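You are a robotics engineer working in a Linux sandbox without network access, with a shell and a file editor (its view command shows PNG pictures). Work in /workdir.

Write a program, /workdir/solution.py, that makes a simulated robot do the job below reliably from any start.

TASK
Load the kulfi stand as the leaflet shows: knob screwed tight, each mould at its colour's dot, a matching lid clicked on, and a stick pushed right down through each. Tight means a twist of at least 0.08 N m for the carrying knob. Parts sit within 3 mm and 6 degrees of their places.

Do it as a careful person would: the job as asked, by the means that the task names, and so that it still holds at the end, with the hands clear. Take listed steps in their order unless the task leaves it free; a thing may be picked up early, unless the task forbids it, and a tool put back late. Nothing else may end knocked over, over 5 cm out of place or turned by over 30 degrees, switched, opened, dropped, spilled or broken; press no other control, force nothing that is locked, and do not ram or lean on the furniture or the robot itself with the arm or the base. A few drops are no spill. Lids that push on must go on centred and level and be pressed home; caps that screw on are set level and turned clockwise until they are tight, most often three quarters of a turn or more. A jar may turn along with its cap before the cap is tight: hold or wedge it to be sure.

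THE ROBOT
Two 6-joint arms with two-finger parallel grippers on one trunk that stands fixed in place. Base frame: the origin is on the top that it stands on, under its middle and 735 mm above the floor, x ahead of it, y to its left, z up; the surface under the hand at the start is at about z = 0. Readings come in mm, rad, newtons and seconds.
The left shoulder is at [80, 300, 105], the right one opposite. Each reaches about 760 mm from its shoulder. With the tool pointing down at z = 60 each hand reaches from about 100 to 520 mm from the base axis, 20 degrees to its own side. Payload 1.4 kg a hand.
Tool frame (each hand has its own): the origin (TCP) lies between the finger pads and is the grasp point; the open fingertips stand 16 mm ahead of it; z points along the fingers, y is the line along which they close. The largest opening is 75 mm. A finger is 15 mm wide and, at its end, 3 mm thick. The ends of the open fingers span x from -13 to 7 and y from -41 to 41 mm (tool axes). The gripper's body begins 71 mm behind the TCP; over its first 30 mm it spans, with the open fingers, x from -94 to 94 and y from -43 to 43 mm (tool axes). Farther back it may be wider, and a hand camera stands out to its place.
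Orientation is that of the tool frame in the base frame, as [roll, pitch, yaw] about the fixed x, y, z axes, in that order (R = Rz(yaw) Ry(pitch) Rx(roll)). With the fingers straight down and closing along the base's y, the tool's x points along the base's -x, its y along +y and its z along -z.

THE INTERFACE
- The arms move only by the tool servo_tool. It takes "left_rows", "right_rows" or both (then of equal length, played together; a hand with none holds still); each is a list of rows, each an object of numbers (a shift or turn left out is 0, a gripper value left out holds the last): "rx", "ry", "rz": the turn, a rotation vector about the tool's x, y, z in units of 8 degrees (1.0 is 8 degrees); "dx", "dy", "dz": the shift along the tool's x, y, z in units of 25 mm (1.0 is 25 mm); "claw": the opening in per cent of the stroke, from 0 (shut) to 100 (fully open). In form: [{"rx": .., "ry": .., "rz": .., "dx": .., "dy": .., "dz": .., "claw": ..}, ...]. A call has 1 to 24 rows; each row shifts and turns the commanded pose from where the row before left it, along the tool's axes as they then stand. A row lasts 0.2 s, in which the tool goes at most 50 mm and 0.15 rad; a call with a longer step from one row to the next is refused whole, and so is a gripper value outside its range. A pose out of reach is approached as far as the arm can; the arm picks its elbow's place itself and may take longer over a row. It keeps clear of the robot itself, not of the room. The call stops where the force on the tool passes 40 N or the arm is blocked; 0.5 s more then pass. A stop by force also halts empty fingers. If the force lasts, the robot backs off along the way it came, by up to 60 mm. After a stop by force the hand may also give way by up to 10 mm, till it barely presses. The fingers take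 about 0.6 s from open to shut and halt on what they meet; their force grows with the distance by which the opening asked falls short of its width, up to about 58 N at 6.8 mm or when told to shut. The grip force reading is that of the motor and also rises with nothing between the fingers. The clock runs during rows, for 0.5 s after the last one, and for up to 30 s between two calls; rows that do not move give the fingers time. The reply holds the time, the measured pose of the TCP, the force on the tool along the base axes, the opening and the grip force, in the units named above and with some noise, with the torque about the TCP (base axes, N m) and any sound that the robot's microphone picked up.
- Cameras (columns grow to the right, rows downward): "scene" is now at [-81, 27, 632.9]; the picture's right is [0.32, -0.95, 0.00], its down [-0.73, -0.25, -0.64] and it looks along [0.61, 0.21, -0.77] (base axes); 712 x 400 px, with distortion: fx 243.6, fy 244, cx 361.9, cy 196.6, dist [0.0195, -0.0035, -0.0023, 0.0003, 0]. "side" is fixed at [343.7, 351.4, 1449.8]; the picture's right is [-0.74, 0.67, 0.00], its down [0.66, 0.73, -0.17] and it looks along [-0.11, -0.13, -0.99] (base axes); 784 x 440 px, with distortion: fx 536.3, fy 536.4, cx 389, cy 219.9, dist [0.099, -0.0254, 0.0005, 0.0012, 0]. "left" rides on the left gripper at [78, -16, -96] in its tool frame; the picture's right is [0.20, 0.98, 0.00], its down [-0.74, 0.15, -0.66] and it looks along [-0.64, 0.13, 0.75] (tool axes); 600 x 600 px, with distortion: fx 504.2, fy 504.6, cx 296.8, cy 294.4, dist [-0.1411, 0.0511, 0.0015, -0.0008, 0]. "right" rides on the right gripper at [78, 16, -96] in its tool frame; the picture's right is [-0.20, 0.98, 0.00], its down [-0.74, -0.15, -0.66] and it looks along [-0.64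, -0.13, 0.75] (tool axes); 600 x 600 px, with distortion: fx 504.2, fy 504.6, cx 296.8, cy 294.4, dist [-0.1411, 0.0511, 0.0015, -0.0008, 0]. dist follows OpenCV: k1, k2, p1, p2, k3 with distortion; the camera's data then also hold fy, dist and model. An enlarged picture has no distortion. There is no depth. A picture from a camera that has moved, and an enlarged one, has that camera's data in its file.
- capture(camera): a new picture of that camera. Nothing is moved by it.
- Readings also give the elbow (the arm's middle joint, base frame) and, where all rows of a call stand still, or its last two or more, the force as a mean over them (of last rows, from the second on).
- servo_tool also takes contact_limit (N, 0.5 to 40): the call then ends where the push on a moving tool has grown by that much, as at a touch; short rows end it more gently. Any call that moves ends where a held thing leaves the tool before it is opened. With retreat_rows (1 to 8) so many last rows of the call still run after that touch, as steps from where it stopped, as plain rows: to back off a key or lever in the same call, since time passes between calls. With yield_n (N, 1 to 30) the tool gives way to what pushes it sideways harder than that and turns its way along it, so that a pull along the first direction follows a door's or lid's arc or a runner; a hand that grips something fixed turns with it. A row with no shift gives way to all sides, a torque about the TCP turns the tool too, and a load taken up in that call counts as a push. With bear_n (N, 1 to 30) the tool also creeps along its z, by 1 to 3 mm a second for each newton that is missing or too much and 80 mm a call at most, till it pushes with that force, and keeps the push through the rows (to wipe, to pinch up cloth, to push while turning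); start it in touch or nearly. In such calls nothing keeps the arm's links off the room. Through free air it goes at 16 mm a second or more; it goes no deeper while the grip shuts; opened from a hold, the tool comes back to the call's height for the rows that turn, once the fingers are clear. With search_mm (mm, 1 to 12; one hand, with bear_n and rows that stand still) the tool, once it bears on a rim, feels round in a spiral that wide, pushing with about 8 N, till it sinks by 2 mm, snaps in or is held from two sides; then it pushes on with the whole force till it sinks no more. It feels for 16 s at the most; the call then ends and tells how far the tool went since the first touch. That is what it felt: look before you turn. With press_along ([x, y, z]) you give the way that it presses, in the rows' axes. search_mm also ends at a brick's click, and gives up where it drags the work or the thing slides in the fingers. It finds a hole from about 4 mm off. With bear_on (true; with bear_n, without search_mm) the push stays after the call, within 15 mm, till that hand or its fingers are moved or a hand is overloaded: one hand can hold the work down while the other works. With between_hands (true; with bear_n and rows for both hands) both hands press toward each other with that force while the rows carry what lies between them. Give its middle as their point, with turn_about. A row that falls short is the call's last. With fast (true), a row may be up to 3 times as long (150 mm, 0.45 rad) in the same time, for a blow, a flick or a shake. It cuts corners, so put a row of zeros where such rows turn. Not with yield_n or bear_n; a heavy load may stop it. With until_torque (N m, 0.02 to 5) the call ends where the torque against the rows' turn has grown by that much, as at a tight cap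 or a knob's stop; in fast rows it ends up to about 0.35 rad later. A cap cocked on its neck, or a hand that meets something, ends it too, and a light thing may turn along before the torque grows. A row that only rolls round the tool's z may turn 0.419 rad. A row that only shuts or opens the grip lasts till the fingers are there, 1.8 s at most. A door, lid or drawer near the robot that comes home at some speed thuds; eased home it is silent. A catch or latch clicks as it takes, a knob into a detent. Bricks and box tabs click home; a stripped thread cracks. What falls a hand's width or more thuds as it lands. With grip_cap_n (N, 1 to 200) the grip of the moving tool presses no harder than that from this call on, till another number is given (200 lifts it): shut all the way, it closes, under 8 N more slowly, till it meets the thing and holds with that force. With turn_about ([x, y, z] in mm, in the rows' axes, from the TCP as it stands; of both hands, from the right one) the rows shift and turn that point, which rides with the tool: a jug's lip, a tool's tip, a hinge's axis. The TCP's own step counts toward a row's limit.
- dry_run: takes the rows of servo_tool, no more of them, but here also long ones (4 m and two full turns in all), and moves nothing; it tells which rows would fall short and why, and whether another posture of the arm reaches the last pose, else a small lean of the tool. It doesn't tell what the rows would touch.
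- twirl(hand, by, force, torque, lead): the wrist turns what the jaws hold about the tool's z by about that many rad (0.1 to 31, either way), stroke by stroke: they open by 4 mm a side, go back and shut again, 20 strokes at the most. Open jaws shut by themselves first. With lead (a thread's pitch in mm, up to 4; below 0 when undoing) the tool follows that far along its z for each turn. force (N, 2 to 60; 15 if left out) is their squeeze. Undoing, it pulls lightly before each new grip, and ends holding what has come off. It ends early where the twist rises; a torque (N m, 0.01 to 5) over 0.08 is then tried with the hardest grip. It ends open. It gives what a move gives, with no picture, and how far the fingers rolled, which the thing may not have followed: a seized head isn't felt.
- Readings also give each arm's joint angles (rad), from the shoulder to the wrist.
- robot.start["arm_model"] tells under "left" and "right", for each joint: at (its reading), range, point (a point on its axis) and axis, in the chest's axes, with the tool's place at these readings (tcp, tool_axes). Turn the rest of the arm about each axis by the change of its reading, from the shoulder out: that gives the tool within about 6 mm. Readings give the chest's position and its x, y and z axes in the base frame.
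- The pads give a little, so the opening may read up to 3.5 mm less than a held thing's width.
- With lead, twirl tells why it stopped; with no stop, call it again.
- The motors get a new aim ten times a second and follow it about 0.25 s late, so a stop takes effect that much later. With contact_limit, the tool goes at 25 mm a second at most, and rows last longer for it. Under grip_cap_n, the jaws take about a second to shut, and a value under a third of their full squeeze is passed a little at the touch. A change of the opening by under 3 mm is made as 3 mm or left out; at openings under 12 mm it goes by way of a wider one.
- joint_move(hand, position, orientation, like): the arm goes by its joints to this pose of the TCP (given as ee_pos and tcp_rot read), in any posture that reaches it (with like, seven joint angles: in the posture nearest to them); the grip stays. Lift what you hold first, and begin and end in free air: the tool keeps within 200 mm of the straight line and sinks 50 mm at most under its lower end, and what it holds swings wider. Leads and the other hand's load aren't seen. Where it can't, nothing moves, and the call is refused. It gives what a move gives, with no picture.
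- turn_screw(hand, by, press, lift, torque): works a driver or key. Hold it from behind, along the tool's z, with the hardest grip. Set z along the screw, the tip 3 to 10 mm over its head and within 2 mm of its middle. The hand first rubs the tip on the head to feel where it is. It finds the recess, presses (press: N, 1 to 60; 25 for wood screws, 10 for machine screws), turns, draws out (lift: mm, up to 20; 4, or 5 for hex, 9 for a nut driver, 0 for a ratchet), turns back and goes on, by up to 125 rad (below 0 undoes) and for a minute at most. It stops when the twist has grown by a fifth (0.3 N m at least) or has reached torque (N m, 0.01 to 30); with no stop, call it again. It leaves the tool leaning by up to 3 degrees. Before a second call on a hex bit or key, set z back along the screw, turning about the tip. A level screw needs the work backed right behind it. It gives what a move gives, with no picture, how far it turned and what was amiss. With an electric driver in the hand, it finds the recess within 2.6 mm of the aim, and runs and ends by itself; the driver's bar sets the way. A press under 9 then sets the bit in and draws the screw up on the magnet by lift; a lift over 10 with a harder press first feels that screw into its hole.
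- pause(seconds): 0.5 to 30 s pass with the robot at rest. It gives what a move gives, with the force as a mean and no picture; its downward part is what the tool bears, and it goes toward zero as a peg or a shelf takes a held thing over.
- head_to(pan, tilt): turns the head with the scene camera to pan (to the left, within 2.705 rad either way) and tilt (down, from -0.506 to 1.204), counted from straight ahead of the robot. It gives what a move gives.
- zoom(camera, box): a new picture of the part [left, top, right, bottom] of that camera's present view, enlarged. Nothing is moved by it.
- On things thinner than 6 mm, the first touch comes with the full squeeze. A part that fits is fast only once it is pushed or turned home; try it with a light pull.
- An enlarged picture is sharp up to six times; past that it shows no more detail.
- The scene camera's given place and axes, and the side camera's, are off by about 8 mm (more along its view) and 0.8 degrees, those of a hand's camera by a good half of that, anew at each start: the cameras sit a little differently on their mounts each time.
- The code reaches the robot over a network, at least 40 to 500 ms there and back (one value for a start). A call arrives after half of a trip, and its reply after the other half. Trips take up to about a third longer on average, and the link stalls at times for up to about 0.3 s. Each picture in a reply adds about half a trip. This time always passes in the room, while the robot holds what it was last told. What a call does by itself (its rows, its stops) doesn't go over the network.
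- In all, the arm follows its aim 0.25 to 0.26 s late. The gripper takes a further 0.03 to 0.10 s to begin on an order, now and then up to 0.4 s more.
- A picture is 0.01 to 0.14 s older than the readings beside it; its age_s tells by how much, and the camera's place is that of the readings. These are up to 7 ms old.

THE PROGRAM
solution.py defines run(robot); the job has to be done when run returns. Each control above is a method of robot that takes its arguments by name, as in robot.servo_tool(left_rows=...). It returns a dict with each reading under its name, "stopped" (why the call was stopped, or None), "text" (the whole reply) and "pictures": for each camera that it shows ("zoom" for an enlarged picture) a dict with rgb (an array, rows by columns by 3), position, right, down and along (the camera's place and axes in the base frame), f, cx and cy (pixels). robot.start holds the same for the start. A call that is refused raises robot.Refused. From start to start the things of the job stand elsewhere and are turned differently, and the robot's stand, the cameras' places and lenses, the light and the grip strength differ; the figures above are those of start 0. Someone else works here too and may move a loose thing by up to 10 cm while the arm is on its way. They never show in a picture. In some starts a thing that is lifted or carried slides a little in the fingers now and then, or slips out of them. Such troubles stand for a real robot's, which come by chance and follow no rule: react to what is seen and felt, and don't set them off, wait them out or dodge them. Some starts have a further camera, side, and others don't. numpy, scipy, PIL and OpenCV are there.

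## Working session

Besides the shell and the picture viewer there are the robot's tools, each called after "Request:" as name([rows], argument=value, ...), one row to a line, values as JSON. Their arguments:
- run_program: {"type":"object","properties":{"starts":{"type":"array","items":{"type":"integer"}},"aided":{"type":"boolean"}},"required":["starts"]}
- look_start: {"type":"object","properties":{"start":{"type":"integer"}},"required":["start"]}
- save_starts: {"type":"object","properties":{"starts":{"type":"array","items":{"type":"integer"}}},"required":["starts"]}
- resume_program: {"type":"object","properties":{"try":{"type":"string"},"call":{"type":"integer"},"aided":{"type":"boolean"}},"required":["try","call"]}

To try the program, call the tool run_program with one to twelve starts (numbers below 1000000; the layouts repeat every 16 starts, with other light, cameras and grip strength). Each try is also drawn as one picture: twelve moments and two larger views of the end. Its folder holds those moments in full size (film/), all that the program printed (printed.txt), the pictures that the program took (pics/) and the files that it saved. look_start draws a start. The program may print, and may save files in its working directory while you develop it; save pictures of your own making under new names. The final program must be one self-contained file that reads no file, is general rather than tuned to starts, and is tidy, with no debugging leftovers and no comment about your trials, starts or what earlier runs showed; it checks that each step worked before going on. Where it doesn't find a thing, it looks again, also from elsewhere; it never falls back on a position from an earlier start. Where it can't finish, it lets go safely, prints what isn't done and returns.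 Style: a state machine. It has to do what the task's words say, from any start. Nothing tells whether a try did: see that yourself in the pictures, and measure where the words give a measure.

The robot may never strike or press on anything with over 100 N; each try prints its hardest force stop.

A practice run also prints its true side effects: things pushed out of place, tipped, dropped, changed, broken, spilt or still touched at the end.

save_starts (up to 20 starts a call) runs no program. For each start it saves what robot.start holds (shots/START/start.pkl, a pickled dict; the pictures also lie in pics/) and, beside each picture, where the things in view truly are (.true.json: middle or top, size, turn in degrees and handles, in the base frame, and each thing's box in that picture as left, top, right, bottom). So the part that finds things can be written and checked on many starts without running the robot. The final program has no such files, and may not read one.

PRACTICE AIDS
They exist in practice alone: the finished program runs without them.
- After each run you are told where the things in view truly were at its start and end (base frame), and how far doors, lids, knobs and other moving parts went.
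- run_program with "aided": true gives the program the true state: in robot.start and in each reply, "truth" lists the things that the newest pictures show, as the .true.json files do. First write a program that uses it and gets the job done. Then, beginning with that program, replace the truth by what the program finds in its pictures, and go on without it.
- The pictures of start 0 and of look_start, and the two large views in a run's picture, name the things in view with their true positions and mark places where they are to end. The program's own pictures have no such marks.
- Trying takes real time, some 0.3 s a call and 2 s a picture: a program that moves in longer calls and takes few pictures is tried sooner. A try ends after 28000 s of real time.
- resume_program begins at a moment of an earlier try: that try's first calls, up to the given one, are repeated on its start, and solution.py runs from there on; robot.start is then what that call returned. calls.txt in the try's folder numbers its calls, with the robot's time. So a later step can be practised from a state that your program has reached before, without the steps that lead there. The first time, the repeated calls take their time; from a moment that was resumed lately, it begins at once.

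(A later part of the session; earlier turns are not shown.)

Request:
run_program(starts=[164,165,166,168,169,170,176,177,184], aided=true)

```text
start 164: the program ran to its end; ended at 1502 s after 1068 calls; force stops 0; side effects: none; picture: runs/042_start164/film.png
truly, at the start (base frame, mm): pista kulfi mould middle [288.0, 455.0, 57.0], turned -90.0 degrees; bamboo stick middle [208.0, -335.0, 70.0], turned -90.0 degrees; mango kulfi mould middle [213.0, 375.0, 57.0], turned -90.0 degrees; bamboo stick middle [278.0, -335.0, 70.0], turned -90.0 degrees; rose kulfi mould middle [363.0, 455.0, 57.0], turned -90.0 degrees; bamboo stick middle [348.0, -335.0, 70.0], turned -90.0 degrees; pista kulfi mould middle [363.0, 375.0, 57.0], turned -90.0 degrees; bamboo stick middle [228.0, -385.0, 70.0], turned -90.0 degrees; mango kulfi mould middle [213.0, 455.0, 57.0], turned -90.0 degrees; bamboo stick middle [298.0, -385.0, 70.0], turned -90.0 degrees; rose kulfi mould middle [288.0, 375.0, 57.0], turned -90.0 degrees; bamboo stick middle [368.0, -385.0, 70.0], turned -90.0 degrees; carrying knob middle [373.0, -70.0, 29.0], turned -90.0 degrees; mould lid middle [289.0, 189.0, 21.0], turned -144.0 degrees; mould lid middle [367.0, 285.0, 21.0], turned -90.0 degrees; mould lid middle [198.0, 231.0, 21.0], turned 135.0 degrees
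truly, at the end (base frame, mm): pista kulfi mould middle [282.0, -256.0, 63.0], turned 165.0 degrees; bamboo stick middle [339.0, -156.0, 101.0], turned -35.0 degrees; mango kulfi mould middle [340.0, -223.0, 63.0], turned 46.0 degrees; bamboo stick middle [282.0, -124.0, 101.0], turned -18.0 degrees; rose kulfi mould middle [225.0, -222.0, 63.0], turned 157.0 degrees; bamboo stick middle [224.0, -156.0, 101.0], turned -68.0 degrees; pista kulfi mould middle [283.0, -124.0, 63.0], turned -173.0 degrees; bamboo stick middle [339.0, -223.0, 101.0], turned -53.0 degrees; mango kulfi mould middle [225.0, -157.0, 63.0], turned 67.0 degrees; bamboo stick middle [282.0, -256.0, 101.0], turned -60.0 degrees; rose kulfi mould middle [339.0, -157.0, 63.0], turned 127.0 degrees; bamboo stick middle [225.0, -222.0, 101.0], turned -48.0 degrees; carrying knob middle [283.0, -189.0, 147.0], turned 8.0 degrees; mould lid middle [283.0, -124.0, 107.0], turned 163.0 degrees; mould lid middle [225.0, -157.0, 107.0], turned 120.0 degrees; mould lid middle [339.0, -157.0, 107.0], turned -1.0 degrees
The kulfi stand is loaded.

start 165: the program ran to its end; ended at 1574 s after 1084 calls; force stops 0; side effects: none; picture: runs/042_start165/film.png
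truly, at the start (base frame, mm): pista kulfi mould middle [257.0, 451.0, 57.0], turned -88.0 degrees; bamboo stick middle [208.0, -335.0, 70.0], turned -90.0 degrees; mango kulfi mould middle [185.0, 369.0, 57.0], turned -88.0 degrees; bamboo stick middle [278.0, -335.0, 70.0], turned -90.0 degrees; rose kulfi mould middle [332.0, 453.0, 57.0], turned -88.0 degrees; bamboo stick middle [348.0, -335.0, 70.0], turned -90.0 degrees; pista kulfi mould middle [335.0, 373.0, 57.0], turned -88.0 degrees; bamboo stick middle [228.0, -385.0, 70.0], turned -90.0 degrees; mango kulfi mould middle [182.0, 449.0, 57.0], turned -88.0 degrees; bamboo stick middle [298.0, -385.0, 70.0], turned -90.0 degrees; rose kulfi mould middle [260.0, 371.0, 57.0], turned -88.0 degrees; carrying knob middle [373.0, -70.0, 29.0], turned -90.0 degrees; mould lid middle [247.0, 144.0, 19.0], turned -71.0 degrees; mould lid middle [342.0, 283.0, 21.0], turned -88.0 degrees; mould lid middle [184.0, 279.0, 21.0], turned -88.0 degrees; mould lid middle [344.0, 198.0, 21.0], turned -88.0 degrees
truly, at the end (base frame, mm): pista kulfi mould middle [280.0, -255.0, 63.0], turned 165.0 degrees; bamboo stick middle [340.0, -158.0, 101.0], turned -36.0 degrees; mango kulfi mould middle [338.0, -224.0, 63.0], turned 29.0 degrees; bamboo stick middle [284.0, -124.0, 101.0], turned 22.0 degrees; rose kulfi mould middle [224.0, -220.0, 63.0], turned 112.0 degrees; bamboo stick middle [225.0, -154.0, 101.0], turned -51.0 degrees; pista kulfi mould middle [285.0, -123.0, 63.0], turned -173.0 degrees; bamboo stick middle [338.0, -224.0, 101.0], turned -51.0 degrees; mango kulfi mould middle [226.0, -154.0, 63.0], turned 65.0 degrees; bamboo stick middle [279.0, -256.0, 101.0], turned -55.0 degrees; rose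 kulfi mould middle [340.0, -158.0, 63.0], turned 112.0 degrees; bamboo stick middle [224.0, -220.0, 101.0], turned -46.0 degrees; carrying knob middle [283.0, -189.0, 147.0], turned -107.0 degrees; mould lid middle [285.0, -123.0, 107.0], turned -176.0 degrees; mould lid middle [226.0, -154.0, 107.0], turned 120.0 degrees; mould lid middle [340.0, -158.0, 107.0], turned 180.0 degrees
fetch: the green lid is not seen where it was
The kulfi stand is loaded.

start 166: the program ran to its end; ended at 1707 s after 1154 calls; force stops 0; side effects: none; picture: runs/042_start166/film.png
truly, at the start (base frame, mm): pista kulfi mould middle [238.0, 505.0, 57.0], turned -90.0 degrees; bamboo stick middle [158.0, -285.0, 70.0], turned -90.0 degrees; mango kulfi mould middle [163.0, 425.0, 57.0], turned -90.0 degrees; bamboo stick middle [228.0, -285.0, 70.0], turned -90.0 degrees; rose kulfi mould middle [313.0, 505.0, 57.0], turned -90.0 degrees; bamboo stick middle [298.0, -285.0, 70.0], turned -90.0 degrees; pista kulfi mould middle [313.0, 425.0, 57.0], turned -90.0 degrees; bamboo stick middle [178.0, -335.0, 70.0], turned -90.0 degrees; mango kulfi mould middle [163.0, 505.0, 57.0], turned -90.0 degrees; bamboo stick middle [248.0, -335.0, 70.0], turned -90.0 degrees; rose kulfi mould middle [238.0, 425.0, 57.0], turned -90.0 degrees; bamboo stick middle [318.0, -335.0, 70.0], turned -90.0 degrees; carrying knob middle [323.0, -20.0, 29.0], turned -90.0 degrees; mould lid middle [272.0, 241.0, 21.0], turned -179.0 degrees; mould lid middle [317.0, 335.0, 21.0], turned -90.0 degrees; mould lid middle [159.0, 335.0, 21.0], turned -90.0 degrees
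truly, at the end (base frame, mm): pista kulfi mould middle [230.0, -205.0, 63.0], turned -179.0 degrees; bamboo stick middle [229.0, -206.0, 101.0], turned -46.0 degrees; mango kulfi mould middle [288.0, -174.0, 63.0], turned 13.0 degrees; bamboo stick middle [288.0, -108.0, 101.0], turned -36.0 degrees; rose kulfi mould middle [174.0, -171.0, 63.0], turned 143.0 degrees; bamboo stick middle [287.0, -175.0, 101.0], turned 21.0 degrees; pista kulfi mould middle [233.0, -74.0, 63.0], turned 172.0 degrees; bamboo stick middle [174.0, -172.0, 101.0], turned 9.0 degrees; mango kulfi mould middle [175.0, -105.0, 63.0], turned 62.0 degrees; bamboo stick middle [232.0, -75.0, 101.0], turned -7.0 degrees; rose kulfi mould middle [289.0, -108.0, 63.0], turned 97.0 degrees; bamboo stick middle [175.0, -106.0, 101.0], turned -20.0 degrees; carrying knob middle [232.0, -139.0, 147.0], turned -98.0 degrees; mould lid middle [230.0, -205.0, 107.0], turned 127.0 degrees; mould lid middle [175.0, -105.0, 107.0], turned 69.0 degrees; mould lid middle [174.0, -171.0, 107.0], turned 125.0 degrees
fetch: the orange lid is not seen where it was
The kulfi stand is loaded.

start 168: the program ran to its end; ended at 1498 s after 1056 calls; force stops 0; side effects: none; picture: runs/042_start168/film.png
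truly, at the start (base frame, mm): pista kulfi mould middle [284.0, 495.0, 57.0], turned -90.0 degrees; bamboo stick middle [208.0, -285.0, 70.0], turned -90.0 degrees; mango kulfi mould middle [209.0, 414.0, 57.0], turned -90.0 degrees; bamboo stick middle [278.0, -285.0, 70.0], turned -90.0 degrees; rose kulfi mould middle [359.0, 496.0, 57.0], turned -90.0 degrees; bamboo stick middle [348.0, -285.0, 70.0], turned -90.0 degrees; pista kulfi mould middle [359.0, 416.0, 57.0], turned -90.0 degrees; bamboo stick middle [228.0, -335.0, 70.0], turned -90.0 degrees; mango kulfi mould middle [209.0, 494.0, 57.0], turned -90.0 degrees; bamboo stick middle [298.0, -335.0, 70.0], turned -90.0 degrees; rose kulfi mould middle [284.0, 415.0, 57.0], turned -90.0 degrees; bamboo stick middle [368.0, -335.0, 70.0], turned -90.0 degrees; carrying knob middle [373.0, -20.0, 29.0], turned -90.0 degrees; mould lid middle [293.0, 211.0, 21.0], turned 173.0 degrees; mould lid middle [364.0, 326.0, 21.0], turned -90.0 degrees; mould lid middle [163.0, 338.0, 19.0], turned -71.0 degrees
truly, at the end (base frame, mm): pista kulfi mould middle [282.0, -206.0, 63.0], turned 168.0 degrees; bamboo stick middle [339.0, -107.0, 101.0], turned -38.0 degrees; mango kulfi mould middle [340.0, -173.0, 63.0], turned 45.0 degrees; bamboo stick middle [339.0, -173.0, 101.0], turned 9.0 degrees; rose kulfi mould middle [225.0, -173.0, 63.0], turned 132.0 degrees; bamboo stick middle [282.0, -206.0, 101.0], turned -27.0 degrees; pista kulfi mould middle [283.0, -74.0, 63.0], turned 168.0 degrees; bamboo stick middle [283.0, -74.0, 101.0], turned -15.0 degrees; mango kulfi mould middle [226.0, -107.0, 63.0], turned 54.0 degrees; bamboo stick middle [225.0, -107.0, 101.0], turned -33.0 degrees; rose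 kulfi mould middle [340.0, -107.0, 63.0], turned 112.0 degrees; bamboo stick middle [225.0, -173.0, 101.0], turned -42.0 degrees; carrying knob middle [283.0, -140.0, 147.0], turned -14.0 degrees; mould lid middle [283.0, -74.0, 107.0], turned 112.0 degrees; mould lid middle [340.0, -173.0, 107.0], turned 140.0 degrees; mould lid middle [225.0, -173.0, 107.0], turned -90.0 degrees
The kulfi stand is loaded.

start 169: the program ran to its end; ended at 1810 s after 1159 calls; force stops 0; side effects: none; picture: runs/042_start169/film.png
truly, at the start (base frame, mm): pista kulfi mould middle [288.0, 455.0, 57.0], turned -90.0 degrees; bamboo stick middle [208.0, -335.0, 70.0], turned -90.0 degrees; mango kulfi mould middle [213.0, 375.0, 57.0], turned -90.0 degrees; bamboo stick middle [278.0, -335.0, 70.0], turned -90.0 degrees; rose kulfi mould middle [363.0, 455.0, 57.0], turned -90.0 degrees; bamboo stick middle [348.0, -335.0, 70.0], turned -90.0 degrees; pista kulfi mould middle [363.0, 375.0, 57.0], turned -90.0 degrees; bamboo stick middle [228.0, -385.0, 70.0], turned -90.0 degrees; mango kulfi mould middle [127.0, 433.0, 16.0], turned 115.0 degrees; bamboo stick middle [298.0, -385.0, 70.0], turned -90.0 degrees; rose kulfi mould middle [288.0, 375.0, 57.0], turned -90.0 degrees; bamboo stick middle [368.0, -385.0, 70.0], turned -90.0 degrees; carrying knob middle [373.0, -70.0, 29.0], turned -90.0 degrees; mould lid middle [288.0, 200.0, 21.0], turned -90.0 degrees; mould lid middle [363.0, 307.0, 21.0], turned 80.0 degrees; mould lid middle [209.0, 285.0, 21.0], turned -90.0 degrees
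truly, at the end (base frame, mm): pista kulfi mould middle [282.0, -256.0, 63.0], turned 157.0 degrees; bamboo stick middle [340.0, -157.0, 101.0], turned -41.0 degrees; mango kulfi mould middle [225.0, -157.0, 63.0], turned 67.0 degrees; bamboo stick middle [282.0, -124.0, 101.0], turned 17.0 degrees; rose kulfi mould middle [225.0, -222.0, 63.0], turned 150.0 degrees; bamboo stick middle [225.0, -157.0, 101.0], turned -63.0 degrees; pista kulfi mould middle [283.0, -123.0, 63.0], turned -180.0 degrees; bamboo stick middle [339.0, -223.0, 101.0], turned -49.0 degrees; mango kulfi mould middle [340.0, -223.0, 63.0], turned -136.0 degrees; bamboo stick middle [281.0, -256.0, 101.0], turned -60.0 degrees; rose kulfi mould middle [340.0, -156.0, 63.0], turned 114.0 degrees; bamboo stick middle [225.0, -223.0, 101.0], turned -49.0 degrees; carrying knob middle [283.0, -189.0, 147.0], turned -98.0 degrees; mould lid middle [283.0, -123.0, 107.0], turned -163.0 degrees; mould lid middle [225.0, -157.0, 107.0], turned -154.0 degrees; mould lid middle [340.0, -156.0, 107.0], turned 106.0 degrees
fetch: the green lid is not seen where it was
The kulfi stand is loaded.

start 170: the program ran to its end; ended at 1624 s after 1067 calls; force stops 0; side effects: none; picture: runs/042_start170/film.png
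truly, at the start (base frame, mm): pista kulfi mould middle [288.0, 455.0, 57.0], turned -90.0 degrees; bamboo stick middle [208.0, -335.0, 70.0], turned -90.0 degrees; mango kulfi mould middle [213.0, 375.0, 57.0], turned -90.0 degrees; bamboo stick middle [278.0, -335.0, 70.0], turned -90.0 degrees; rose kulfi mould middle [363.0, 455.0, 57.0], turned -90.0 degrees; bamboo stick middle [348.0, -335.0, 70.0], turned -90.0 degrees; pista kulfi mould middle [363.0, 375.0, 57.0], turned -90.0 degrees; bamboo stick middle [228.0, -385.0, 70.0], turned -90.0 degrees; mango kulfi mould middle [127.0, 474.0, 16.0], turned -62.0 degrees; bamboo stick middle [298.0, -385.0, 70.0], turned -90.0 degrees; rose kulfi mould middle [288.0, 375.0, 57.0], turned -90.0 degrees; bamboo stick middle [368.0, -385.0, 70.0], turned -90.0 degrees; carrying knob middle [373.0, -70.0, 29.0], turned -90.0 degrees; mould lid middle [279.0, 184.0, 21.0], turned -70.0 degrees; mould lid middle [367.0, 285.0, 21.0], turned -90.0 degrees; mould lid middle [183.0, 311.0, 21.0], turned 175.0 degrees
truly, at the end (base frame, mm): pista kulfi mould middle [277.0, -254.0, 63.0], turned 171.0 degrees; bamboo stick middle [338.0, -158.0, 101.0], turned -34.0 degrees; mango kulfi mould middle [224.0, -153.0, 63.0], turned 57.0 degrees; bamboo stick middle [283.0, -123.0, 101.0], turned 16.0 degrees; rose kulfi mould middle [222.0, -218.0, 63.0], turned 118.0 degrees; bamboo stick middle [276.0, -254.0, 101.0], turned -71.0 degrees; pista kulfi mould middle [283.0, -122.0, 63.0], turned 178.0 degrees; bamboo stick middle [335.0, -224.0, 101.0], turned -54.0 degrees; mango kulfi mould middle [335.0, -224.0, 63.0], turned -130.0 degrees; bamboo stick middle [224.0, -153.0, 101.0], turned -31.0 degrees;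 rose kulfi mould middle [339.0, -158.0, 63.0], turned 112.0 degrees; bamboo stick middle [221.0, -218.0, 101.0], turned -42.0 degrees; carrying knob middle [280.0, -188.0, 147.0], turned -107.0 degrees; mould lid middle [283.0, -122.0, 107.0], turned -56.0 degrees; mould lid middle [224.0, -153.0, 107.0], turned 110.0 degrees; mould lid middle [222.0, -218.0, 107.0], turned 8.0 degrees
The kulfi stand is loaded.

start 176: the program ran to its end; ended at 1633 s after 1098 calls; force stops 0; side effects: none; picture: runs/042_start176/film.png
truly, at the start (base frame, mm): pista kulfi mould middle [288.0, 505.0, 57.0], turned -90.0 degrees; bamboo stick middle [208.0, -285.0, 70.0], turned -90.0 degrees; mango kulfi mould middle [128.0, 431.0, 17.0], turned -101.0 degrees; bamboo stick middle [278.0, -285.0, 70.0], turned -90.0 degrees; rose kulfi mould middle [363.0, 505.0, 57.0], turned -90.0 degrees; bamboo stick middle [348.0, -285.0, 70.0], turned -90.0 degrees; pista kulfi mould middle [363.0, 425.0, 57.0], turned -90.0 degrees; bamboo stick middle [228.0, -335.0, 70.0], turned -90.0 degrees; mango kulfi mould middle [213.0, 505.0, 57.0], turned -90.0 degrees; bamboo stick middle [298.0, -335.0, 70.0], turned -90.0 degrees; rose kulfi mould middle [288.0, 425.0, 57.0], turned -90.0 degrees; bamboo stick middle [368.0, -335.0, 70.0], turned -90.0 degrees; carrying knob middle [373.0, -20.0, 29.0], turned -90.0 degrees; mould lid middle [288.0, 250.0, 21.0], turned -90.0 degrees; mould lid middle [367.0, 335.0, 21.0], turned -90.0 degrees; mould lid middle [191.0, 323.0, 21.0], turned 2.0 degrees
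truly, at the end (base frame, mm): pista kulfi mould middle [281.0, -205.0, 63.0], turned 156.0 degrees; bamboo stick middle [340.0, -107.0, 101.0], turned -44.0 degrees; mango kulfi mould middle [339.0, -173.0, 63.0], turned -136.0 degrees; bamboo stick middle [338.0, -173.0, 101.0], turned 10.0 degrees; rose kulfi mould middle [225.0, -171.0, 63.0], turned 118.0 degrees; bamboo stick middle [281.0, -206.0, 101.0], turned -66.0 degrees; pista kulfi mould middle [284.0, -74.0, 63.0], turned 174.0 degrees; bamboo stick middle [284.0, -74.0, 101.0], turned -4.0 degrees; mango kulfi mould middle [226.0, -106.0, 63.0], turned 54.0 degrees; bamboo stick middle [226.0, -107.0, 101.0], turned -70.0 degrees; rose kulfi mould middle [339.0, -107.0, 63.0], turned 105.0 degrees; bamboo stick middle [224.0, -171.0, 101.0], turned -45.0 degrees; carrying knob middle [282.0, -139.0, 147.0], turned -44.0 degrees; mould lid middle [281.0, -205.0, 107.0], turned 103.0 degrees; mould lid middle [226.0, -106.0, 107.0], turned 111.0 degrees; mould lid middle [339.0, -107.0, 107.0], turned 174.0 degrees
fetch: the green lid is not seen where it was
The kulfi stand is loaded.

start 177: the program ran to its end; ended at 1666 s after 1120 calls; force stops 0; side effects: none; picture: runs/042_start177/film.png
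truly, at the start (base frame, mm): pista kulfi mould middle [288.0, 505.0, 57.0], turned -90.0 degrees; bamboo stick middle [208.0, -285.0, 70.0], turned -90.0 degrees; mango kulfi mould middle [213.0, 425.0, 57.0], turned -90.0 degrees; bamboo stick middle [278.0, -285.0, 70.0], turned -90.0 degrees; rose kulfi mould middle [363.0, 505.0, 57.0], turned -90.0 degrees; bamboo stick middle [348.0, -285.0, 70.0], turned -90.0 degrees; pista kulfi mould middle [363.0, 425.0, 57.0], turned -90.0 degrees; bamboo stick middle [228.0, -335.0, 70.0], turned -90.0 degrees; mango kulfi mould middle [123.0, 486.0, 16.0], turned -80.0 degrees; bamboo stick middle [298.0, -335.0, 70.0], turned -90.0 degrees; rose kulfi mould middle [288.0, 425.0, 57.0], turned -90.0 degrees; bamboo stick middle [368.0, -335.0, 70.0], turned -90.0 degrees; carrying knob middle [373.0, -20.0, 29.0], turned -90.0 degrees; mould lid middle [296.0, 200.0, 20.0], turned 51.0 degrees; mould lid middle [367.0, 335.0, 21.0], turned -90.0 degrees; mould lid middle [194.0, 335.0, 21.0], turned 22.0 degrees
truly, at the end (base frame, mm): pista kulfi mould middle [281.0, -206.0, 63.0], turned 172.0 degrees; bamboo stick middle [224.0, -174.0, 101.0], turned -85.0 degrees; mango kulfi mould middle [224.0, -106.0, 63.0], turned 73.0 degrees; bamboo stick middle [282.0, -74.0, 101.0], turned 22.0 degrees; rose kulfi mould middle [225.0, -173.0, 63.0], turned 161.0 degrees; bamboo stick middle [224.0, -107.0, 101.0], turned -123.0 degrees; pista kulfi mould middle [283.0, -73.0, 63.0], turned -172.0 degrees; bamboo stick middle [338.0, -106.0, 101.0], turned -56.0 degrees; mango kulfi mould middle [339.0, -173.0, 63.0], turned 173.0 degrees; bamboo stick middle [338.0, -173.0, 101.0], turned -16.0 degrees; rose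 kulfi mould middle [339.0, -106.0, 63.0], turned 105.0 degrees; bamboo stick middle [280.0, -206.0, 101.0], turned -3.0 degrees; carrying knob middle [283.0, -139.0, 147.0], turned -105.0 degrees; mould lid middle [283.0, -73.0, 107.0], turned 137.0 degrees; mould lid middle [224.0, -106.0, 107.0], turned 111.0 degrees; mould lid middle [339.0, -106.0, 107.0], turned -151.0 degrees
fetch: the stick is not seen where it was
fetch: the stick is not seen where it was
The kulfi stand is loaded.

start 184: the program ran to its end; ended at 1561 s after 1067 calls; force stops 0; side effects: none; picture: runs/042_start184/film.png
truly, at the start (base frame, mm): pista kulfi mould middle [284.0, 495.0, 57.0], turned -90.0 degrees; bamboo stick middle [208.0, -285.0, 70.0], turned -90.0 degrees; mango kulfi mould middle [209.0, 414.0, 57.0], turned -90.0 degrees; bamboo stick middle [278.0, -285.0, 70.0], turned -90.0 degrees; rose kulfi mould middle [359.0, 496.0, 57.0], turned -90.0 degrees; bamboo stick middle [348.0, -285.0, 70.0], turned -90.0 degrees; pista kulfi mould middle [359.0, 416.0, 57.0], turned -90.0 degrees; bamboo stick middle [228.0, -335.0, 70.0], turned -90.0 degrees; mango kulfi mould middle [209.0, 494.0, 57.0], turned -90.0 degrees; bamboo stick middle [298.0, -335.0, 70.0], turned -90.0 degrees; rose kulfi mould middle [284.0, 415.0, 57.0], turned -90.0 degrees; bamboo stick middle [368.0, -335.0, 70.0], turned -90.0 degrees; carrying knob middle [373.0, -20.0, 29.0], turned -90.0 degrees; mould lid middle [293.0, 211.0, 21.0], turned 173.0 degrees; mould lid middle [364.0, 326.0, 21.0], turned -90.0 degrees; mould lid middle [163.0, 338.0, 19.0], turned -71.0 degrees
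truly, at the end (base frame, mm): pista kulfi mould middle [282.0, -205.0, 63.0], turned 159.0 degrees; bamboo stick middle [339.0, -107.0, 101.0], turned -37.0 degrees; mango kulfi mould middle [340.0, -172.0, 63.0], turned 45.0 degrees; bamboo stick middle [341.0, -172.0, 101.0], turned -29.0 degrees; rose kulfi mould middle [226.0, -173.0, 63.0], turned 121.0 degrees; bamboo stick middle [282.0, -206.0, 101.0], turned -82.0 degrees; pista kulfi mould middle [282.0, -73.0, 63.0], turned 180.0 degrees; bamboo stick middle [282.0, -74.0, 101.0], turned -17.0 degrees; mango kulfi mould middle [225.0, -106.0, 63.0], turned 54.0 degrees; bamboo stick middle [224.0, -107.0, 101.0], turned -36.0 degrees; rose kulfi mould middle [339.0, -107.0, 63.0], turned 105.0 degrees; bamboo stick middle [225.0, -174.0, 101.0], turned -64.0 degrees; carrying knob middle [283.0, -139.0, 147.0], turned -44.0 degrees; mould lid middle [282.0, -73.0, 107.0], turned 112.0 degrees; mould lid middle [340.0, -172.0, 107.0], turned 75.0 degrees; mould lid middle [226.0, -173.0, 107.0], turned -108.0 degrees
fetch: the left arm has something in its way
The kulfi stand is loaded.
```

```bash
cd /workdir && ls && ls runs | tail -30 && wc -l src/*
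```

```text
build.py
cache
dev
final_040.bak
pics
replay.py
runs
shots
solution.py
src
start0
038_start151
038_start152
038_start153
039_start154
039_start155
039_start156
039_start157
039_start158
039_start159
039_start160
039_start161
039_start163
040_start216
040_start217
040_start218
040_start219
040_start220
040_start221
040_start222
040_start223
041_start216
042_start164
042_start165
042_start166
042_start168
042_start169
042_start170
042_start176
042_start177
042_start184
    90 src/a_head.py
    69 src/b_kin.py
   466 src/c_vis.py
   144 src/d_room.py
   374 src/e_arm.py
    91 src/f_cal.py
   420 src/g_look.py
   348 src/h_hand.py
   408 src/z_job.py
  2410 total
```

```bash
cd /workdir; cat runs/042_start177/printed.txt | head -30; echo; cat runs/042_start184/printed.txt | head -30; cat dev/lg.sh; grep -c route runs/042_*/log.txt
```

```text
fetch: the stick is not seen where it was
fetch: the stick is not seen where it was
The kulfi stand is loaded.

fetch: the left arm has something in its way
The kulfi stand is loaded.
#!/bin/bash
# lg.sh RUN FROM TO [keep-pattern] : compact log
awk -F'|' -v a=$2 -v b=$3 '$1>=a && $1<=b' /workdir/runs/$1*/log.txt | grep -E "${4:-TROUBLE|STATE|plan_|servo|dry|discover.* [2-9] sup|hold|take off|centre|seated}" | sed -E 's/ rss .*//; s/T \[[^]]*\] //; s/\{.contact_limit.: ([0-9.]*)\}/c\1/; s/  +/ /g' | cut -c1-${5:-130}
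runs/042_start164/log.txt:117
runs/042_start165/log.txt:134
runs/042_start166/log.txt:134
runs/042_start168/log.txt:119
runs/042_start169/log.txt:137
runs/042_start170/log.txt:120
runs/042_start176/log.txt:131
runs/042_start177/log.txt:151
runs/042_start184/log.txt:125
```

```bash
cd /workdir && cat src/z_job.py
```

```text
# ---------------------------------------------------------------- the job

# For each part: how high over its seat it begins to go in, and how much higher it is first brought.
ENTRIES = {KNOB: (POST_TOP - KNOB_SEAT, 6), MOULD: (DECK - MOULD_SEAT, 8),
           LID: (MOULD.height - LID_SEAT, 34), STICK: (LID_SEAT + LID.height - STICK_SEAT, 10)}


class Job:
    """The state machine. Each state is a method that returns the next state, or None at the end."""

    PATIENCE = 24       # troubles after which the job is given up

    def __init__(self, robot):
        self.robot, self.room = robot, Room()
        self.left, self.right = self.arms = [Arm(robot, hand, self.room) for hand in ("left", "right")]
        self.left.other, self.right.other = self.right, self.left
        self.eyes = Eyes(robot, self.room, self.arms)
        self.hands = Hands(self.room, self.eyes)
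        self.album, self.hints = [], []
        self.part = self.ring = None        # what is being fitted, and where
        self.calibrated, self.checks, self.troubles = False, 0, 0

    def run(self):
        state = self.survey
        state = RESTORE(self, DEV['snap'])  #dev
        while state:
            SNAP(self, state.__name__)  #dev
            LOG('STATE', state.__name__)  #dev
            if state.__name__ in STOP.split(): return  #dev
            try:
                state = state()
            except Exception as trouble:
                if not isinstance(trouble, Trouble): LOG('ERROR', traceback.format_exc())  #dev
                print(f"{state.__name__}: {trouble}")
                LOG('TROUBLE', trouble)  #dev
                self.troubles += 1
                if self.part:
                    self.part.setbacks += 1
                if self.troubles < self.PATIENCE and state != self.finish:
                    state = self.recover if self.calibrated else self.survey
                else:
                    state = self.finish if self.troubles < self.PATIENCE + 3 else self.report

    # Helpers

    def park(self, arm):
        """Hold the hand high over its own side, out of the other arm's way."""
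        side = np.sign(arm.chain.base[1])
        place = arm.chain.base + heading(side * 35 * DEG) * 210 + UP * 205
        if np.linalg.norm(arm.pose[0] - place) > 20:
            arm.travel(arm.postures(place, tool_frame(side * 35 * DEG, 20 * DEG))[0])

    def free_spot(self):
        """A bare spot of the table that both hands reach."""
        places = grid_around(np.array([220.0, 20, 0]), 130, 10)
        reach = np.max([np.linalg.norm(places - arm.chain.base, axis=1) for arm in self.arms], 0)
        held = [arm.load for arm in self.arms]
        free = np.minimum(self.room.elbow_room(places), self.room.distance(places + 10 * UP, held, 80.0) - 15)
        return places[np.argmax(4 * np.minimum(free, 55) - np.maximum(reach, 340) - 0.2 * np.abs(places[:, 0] - 210))]

    def put_aside(self, arm):
        self.park(arm.other)
        self.hands.set_down(arm, self.free_spot())

    def open_rings(self, shape):
        """The places that still lack a part of this shape, the farthest first."""
        rings = [POST] if shape is KNOB else sorted(
            range(6), key=lambda ring: -gap(self.room.stand.world(STAND.rings[ring]), self.right.chain.base))
        return [ring for ring in rings if not (part := self.room.in_ring(shape, ring)) or not part.done]

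    def suits(self, part, ring):
        """Whether the part is in this place, or is free to go there."""
        inside = self.room.in_ring(part.shape, ring)
        if inside or part.ring is not None or part.lost:
            return inside is part
        return part.shape.colour != "any" or part.colour == STAND.COLOURS[ring]

    def urgency(self, part):
        """A sort key. First comes what is held, has not failed, is half fitted, is easy to reach, is in the way."""
        middle = part.pose.world(part.shape.middle)
        cramped = any(gap(middle, arm.chain.base) < 125 for arm in self.arms)
        in_the_way = gap(middle, self.room.stand.origin) < 105 or lean(part.pose.axis) > 35 * DEG
        held = part in (self.left.load, self.right.load)
        return not held, part.setbacks // 2, part.ring is None, cramped, not in_the_way

    def taker(self, part):
        """An arm that can get at the part, with the other one out of its way."""
        near = gap(part.pose.origin, self.right.chain.base) < 430
        for arm in self.arms[::-1 if near else 1]:
            self.park(arm.other)
            if self.hands.plan_grip(arm, part, part.pose)[1]:
                return arm
        raise Trouble(f"neither hand can get at the {part}")

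    def shortfall(self):
        """How far above its seat the right hand has to stop with a part that it holds awkwardly."""
        arm = self.right
        if arm.load is None or arm.grip.cost < AWKWARD:
            return 0
        return max(GRIPS[arm.load.shape][0].height - arm.grip.height, 0) + 12

    def beneath(self):
        """The parts that the present one goes on or through."""
        below = {LID: [MOULD], STICK: [MOULD, LID]}.get(self.part.shape, [])
        return [self.room.in_ring(shape, self.ring) for shape in below]

    def take_hold(self):
        """Have the present part in the right hand, where it stands in its place."""
        if self.right.load is not self.part:
            self.hands.take(self.right, self.part, lift=False)

    # States

    def survey(self):
        """Find the stand and most parts with the scene camera."""
        eyes, head, room = self.eyes, self.eyes.head, self.room
        for arm in self.arms:
            tcp, frame = arm.pose
            if tcp[2] < 160:
                outward = unit((tcp - arm.chain.base) * [1, 1, 0])
                arm.slide(tcp + UP * 25, frame)
                arm.slide(tcp * [1, 1, 0] + UP * 185, turn(np.cross(outward, UP) * 14 * DEG) @ frame)
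        for arm in self.arms:
            self.park(arm)
        self.robot.head_to(pan=0.2 * np.sin(2.0 * self.troubles), tilt=1.0)
        head.look(np.array([280.0, 0, 0]), 900)
        for y in (-150, 0, -300, 150):
            room.stand = room.stand or eyes.stand_in(head.look(np.array([280.0, y, DECK]), 420), (280, y), 220)
        view = room.stand and head.look(room.stand.origin, 220)
        pose = view and eyes.stand_in(view, room.stand.origin, 30)
        if not pose:
            room.stand = None
            raise Trouble("the stand is not in sight")
        eyes.calibration.sightings = []
        eyes.calibration.add_stand(view, pose)
        eyes.calibration.solve()
        room.note_fixtures()
        self.album = eyes.overview()
        for shape in (LID, MOULD, KNOB):
            eyes.discover(shape, eyes.resting_leads(self.album, shape, usual=True), self.album, needed=1)
        room.note_fixtures()
        return self.calibrate

    def calibrate(self):
        """Look at the stand from several sides with each hand, and work out the arms' errors."""
        room, eyes = self.room, self.eyes
        for arm, sides in ((self.right, ((0, 15), (-55, 10), (-30, 30), (30, 32), (65, 12), (20, 5))),
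                           (self.left, ((0, 12), (-30, 25), (30, 15)))):
            self.park(arm.other)
            ahead, seen = np.arctan2(*(room.stand.origin - arm.chain.base)[1::-1]), 0
            for side, tilt in sides:
                if eyes.vantage(arm, room.stand.origin, ahead + side * DEG, tilt * DEG):
                    view = arm.look(room.stand.origin + 10 * UP, 200)
                    pose = eyes.stand_in(view, room.stand.origin, 70)
                    if pose:
                        eyes.calibration.add_stand(view, pose)
                        seen += 1
            if seen < len(sides) / 3:
                raise Trouble(f"the {arm.hand} hand does not see the stand")
        eyes.calibration.solve()
        return self.inventory

    def inventory(self):
        """Look at all parts from near by, and refine the calibration with them."""
        room, eyes = self.room, self.eyes
        seen = [(view, part, pose) for view in self.album for part in room.parts
                if eyes.in_sight(view, part) and (pose := eyes.measure(view, part, 10, eyes.resting(part, 10)))]
        for view, part, pose in seen:
            eyes.calibration.add(view, part, pose)
        near = []
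        for arm, shapes, places in (
                (self.left, (LID, MOULD), ((-40, 210, 0), (-15, 270, 25), (-10, 160, -50), (15, 260, -25),
                                           (35, 290, 20), (55, 170, 45), (65, 210, -20), (10, 220, 60),
                                           (-45, 130, -60))),
                (self.right, (KNOB,), ((38, 370, -30), (38, 370, 20), (-10, 190, -45), (-10, 250, 10), (-15, 200, 50),
                                       (-15, 150, 80), (10, 150, -80)))):
            self.park(arm.other)
            for bearing, reach, side in places:
                point = arm.chain.base + heading(bearing * DEG) * reach + UP * 50
                if eyes.vantage(arm, point, (bearing + side) * DEG):
                    eyes.calibration.add_fingers(arm)
                    near.append(arm.look(point, 400))
                    for part in eyes.review(near[-1], shapes, 25):
                        eyes.calibration.add(near[-1], part, part.pose)
                    eyes.calibration.solve()
        eyes.calibration.solve(0.7)
        for view in self.album + near:
            camera, state = view.source
            view.eye, view.frame = camera.camera(state, camera.errors)
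        for view in self.album:
            room.note_table(view)
        DEV['job'], DEV['views'] = self, near + self.album  #dev
        if 'census' in STOP: return None  #dev
        self.hints = eyes.census(near + self.album)
        room.note_fixtures()
        self.calibrated = True
        TRUTH(self)  #dev
        if DROP == 'drill': return DRILL(self)  #dev
        return self.choose if eyes.complete() else self.search

    def choose(self):
        """Go on with the first step of the leaflet that is not done."""
        self.part = None
        for shape, work in ((KNOB, self.screw), (MOULD, self.seat), (LID, self.click), (STICK, self.push)):
            rings = self.open_rings(shape)
            parts = sorted(self.room.all(shape), key=lambda part: gap(part.pose.origin, self.right.chain.base))
            options = [part for ring in rings for part in parts if self.suits(part, ring)]
            if options:
                self.part = min(options, key=self.urgency)
                self.ring = self.part.ring
                for arm in self.arms:
                    if arm.load not in (None, self.part):
                        self.put_aside(arm)
                return self.fetch if self.ring is None else work
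            if rings:
                raise Trouble(f"a {shape.name} is missing")
        self.checks += 1
        return self.check if self.checks < 3 else self.finish

    def fetch(self):
        """Get the part into the right hand, held so that it can be fitted; else it is set down on the way."""
        part = self.part
        for _ in range(6):
            arm = next((arm for arm in self.arms if arm.load is part), None)
            if arm is None:
                arm = self.taker(part)
                self.hands.take(arm, part)
            if part.shape is STICK:
                fits = abs(arm.grip.tilt) <= STEEPEST
            else:
                fits = arm.grip.cost < AWKWARD and lean(-arm.hold.axis) < 38 * DEG
            if fits and arm is self.right:
                return self.insert
            self.put_aside(arm)
        part.lose()
        raise Trouble(f"the {part} does not stay upright")

    def insert(self):
        """Bring the held part over the first place that the hand can get at, and start it in."""
        arm, hands, part, short = self.right, self.hands, self.part, self.shortfall()
        mouth, hover = ENTRIES[part.shape]
        self.park(self.left)
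        for ring in self.open_rings(part.shape):
            if self.suits(part, ring):
                self.ring, target = ring, self.room.seat(part.shape, ring).raised(short)
                cost, posture = hands.plan_bring(arm, target, mouth + hover - short, self.beneath())
                if cost < np.inf:
                    break
        else:
            self.put_aside(arm)
            raise Trouble(f"the {part} cannot be brought to its place as it is held")
        arm.travel(posture)
        hands.inspect(arm)
        for support in self.beneath()[-1:]:
            hands.glance_fitted(arm, support)
        hands.enter(arm, self.ring, mouth, self.beneath())
        return self.choose

    def screw(self):
        """Turn the knob clockwise, stroke by stroke, until it resists on its shoulder."""
        arm, hands, room, knob = self.right, self.hands, self.room, self.part
        self.take_hold()
        axes = room.stand.frame
        for _ in range(24):
            near, follows = room.offset(knob)[1] < 1.8, angle_between(axes, room.stand.frame) > 5 * DEG
            if hands.twist(arm, 0.05 if near or follows else 0.12, 10 * follows) and room.offset(knob)[1] < 2:
                knob.home = True
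                hands.let_go(arm, 20)
                return self.verify
            hands.wind_back(arm)
        raise Trouble("the knob does not get tight")

    def seat(self):
        """Stand the mould down in the middle of its ring."""
        arm, hands, seat = self.right, self.hands, self.room.seat(MOULD, self.ring)
        if arm.load is None:
            self.take_hold()
            arm.creep(arm.pose[0] + 14 * UP, arm.pose[1])
            hands.inspect(arm, self.eyes.register(arm, self.part.pose.at(45)))
            seat = self.room.seat(MOULD, self.ring)
        arm.creep(*hands.aim(arm, seat.raised(14)))
        arm.settle(*hands.aim(arm, seat.raised(12)), within=0.8)
        hands.lower(arm, seat.raised(-3))
        self.part.home = True
        return self.verify

    def click(self):
        """Press the lid on until it snaps."""
        arm, lid = self.right, self.part
        self.take_hold()
        for force in (25, 30):
            lid.home = arm.push(-self.room.stand.axis, force) or lid.home
            LOG('after push', lid.home, self.room.offset(lid))  #dev
            if lid.home:
                break
        self.hands.let_go(arm, 35)
        return self.verify

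    def push(self):
        """Push the stick right down; one that is held awkwardly is let go part way, to be taken afresh."""
        arm, hands, stick, short = self.right, self.hands, self.part, self.shortfall()
        self.take_hold()
        seat = self.room.seat(STICK, self.ring)
        if self.room.offset(stick)[1] > (short or 8):
            arm.creep(*hands.aim(arm, seat.raised(short or 8)))
        if short:
            hands.let_go(arm, 45)
            stick.lose()
            return self.check
        arm.push(-seat.axis, 13)
        above = self.room.offset(stick)[1]
        LOG('after push', self.room.offset(stick))  #dev
        hands.let_go(arm, 30)
        stick.home, stick.pose = above < 3.5 + stick.setbacks, seat.raised(max(above, 0))
        return self.verify

    def verify(self):
        """Measure the part that was just let go, if need be from other sides; a lid that lies flush has snapped."""
        arm, part = self.right, self.part
        top = part.pose.at(part.shape.height)
        outward = np.arctan2(*(top - self.room.stand.origin)[1::-1])
        for side in (None, 100, -100, 180):
            if side is None or self.eyes.vantage(arm, top, outward + side * DEG, height=top[2] + 60):
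                if self.hands.glance_fitted(arm, part):
                    LOG('seated', str(part), part.home, self.room.offset(part))  #dev
                    leeway = 0.5 * part.setbacks
                    flush = part.shape is LID and self.room.offset(part)[1] < 1 + leeway
                    part.done = (part.home or flush) and self.room.sits(part, leeway)
                    if part.done:
                        return self.choose
        raise Trouble(f"the {part} is not home")

    def check(self):
        """Look the stand over from three sides, and see what is in it and what has come out of place."""
        arm, eyes, room = self.right, self.eyes, self.room
        self.park(self.left)
        ahead = np.arctan2(*(room.stand.origin - arm.chain.base)[1::-1])
        views = [eyes.register(arm, room.stand.origin + 50 * UP, 230) for side in (-50, 0, 50)
                 if eyes.vantage(arm, room.stand.origin + 50 * UP, ahead + side * DEG, 25 * DEG, 215.0)]
        eyes.audit(views)
        if not any(self.open_rings(shape) for shape in COUNTS):
            return self.finish
        return self.choose if eyes.complete() else self.search

    def recover(self):
        """Get the hands clear, and make sure of what they hold and of the stand."""
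        for arm in self.arms:
            self.hands.get_clear(arm)
        for arm in self.arms:
            try:
                if arm.load:
                    self.hands.inspect(arm)
            except Trouble:
                self.park(arm.other)
                self.hands.abandon(arm, self.free_spot())
        for arm in self.arms:
            self.park(arm)
        self.eyes.relocate()
        return self.check

    def search(self):
        """Look for missing parts with the head, and then from near by, at the likeliest places first."""
        eyes, room = self.eyes, self.room
        for arm in self.arms:
            self.park(arm)
        overview = eyes.overview()
        last = [part.pose.world(part.shape.middle) * [1, 1, 0] + 25 * UP for part in room.parts if part.lost]
        tour = [np.array([x, y, 25.0]) for x in (160, 320) for y in range(-450, 481, 155)]
        kin = [part.pose.origin for part in room.parts if eyes.missing(part.shape) > 0]
        tour.sort(key=lambda place: min((gap(place, other) for other in last or kin), default=0))
        places, visited = self.hints[:3] + eyes.census(overview)[:3] + last + tour, []
        self.hints = []
        while places and not eyes.complete():
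            place = places.pop(0)
            if all(gap(place, other) > 30 for other in visited):
                visited.append(place)
                arm = self.right if place[1] < 60 else self.left
                self.park(arm.other)
                ahead = np.arctan2(*(place - arm.chain.base)[1::-1])
                views = [arm.look(place, 300) for side in (-45, 0, 45)
                         if eyes.vantage(arm, place, ahead + side * DEG, askance=True)]
                places[:0] = eyes.census(views, overview, place)[:1] if views else []
        if not any(part.done for part in room.parts):
            room.note_fixtures()
        TRUTH(self)  #dev
        if not eyes.complete() and self.part is None and self.troubles > 1:
            return self.finish
        return self.choose

    def finish(self):
        """Put down what is held, and draw the hands clear."""
        for arm in self.arms:
            self.hands.get_clear(arm)
            if arm.load:
                self.hands.abandon(arm, self.free_spot())
            self.park(arm)
        return self.report

    def report(self):
        """Tell what is not done."""
        left = {shape.name: count - sum(part.done for part in self.room.all(shape)) for shape, count in COUNTS.items()}
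        undone = ", ".join(f"{count} x {name}" for name, count in left.items() if count)
        print(f"Not done: {undone}." if undone else "The kulfi stand is loaded.")
        return None


def run(robot):
    Job(robot).run()
```

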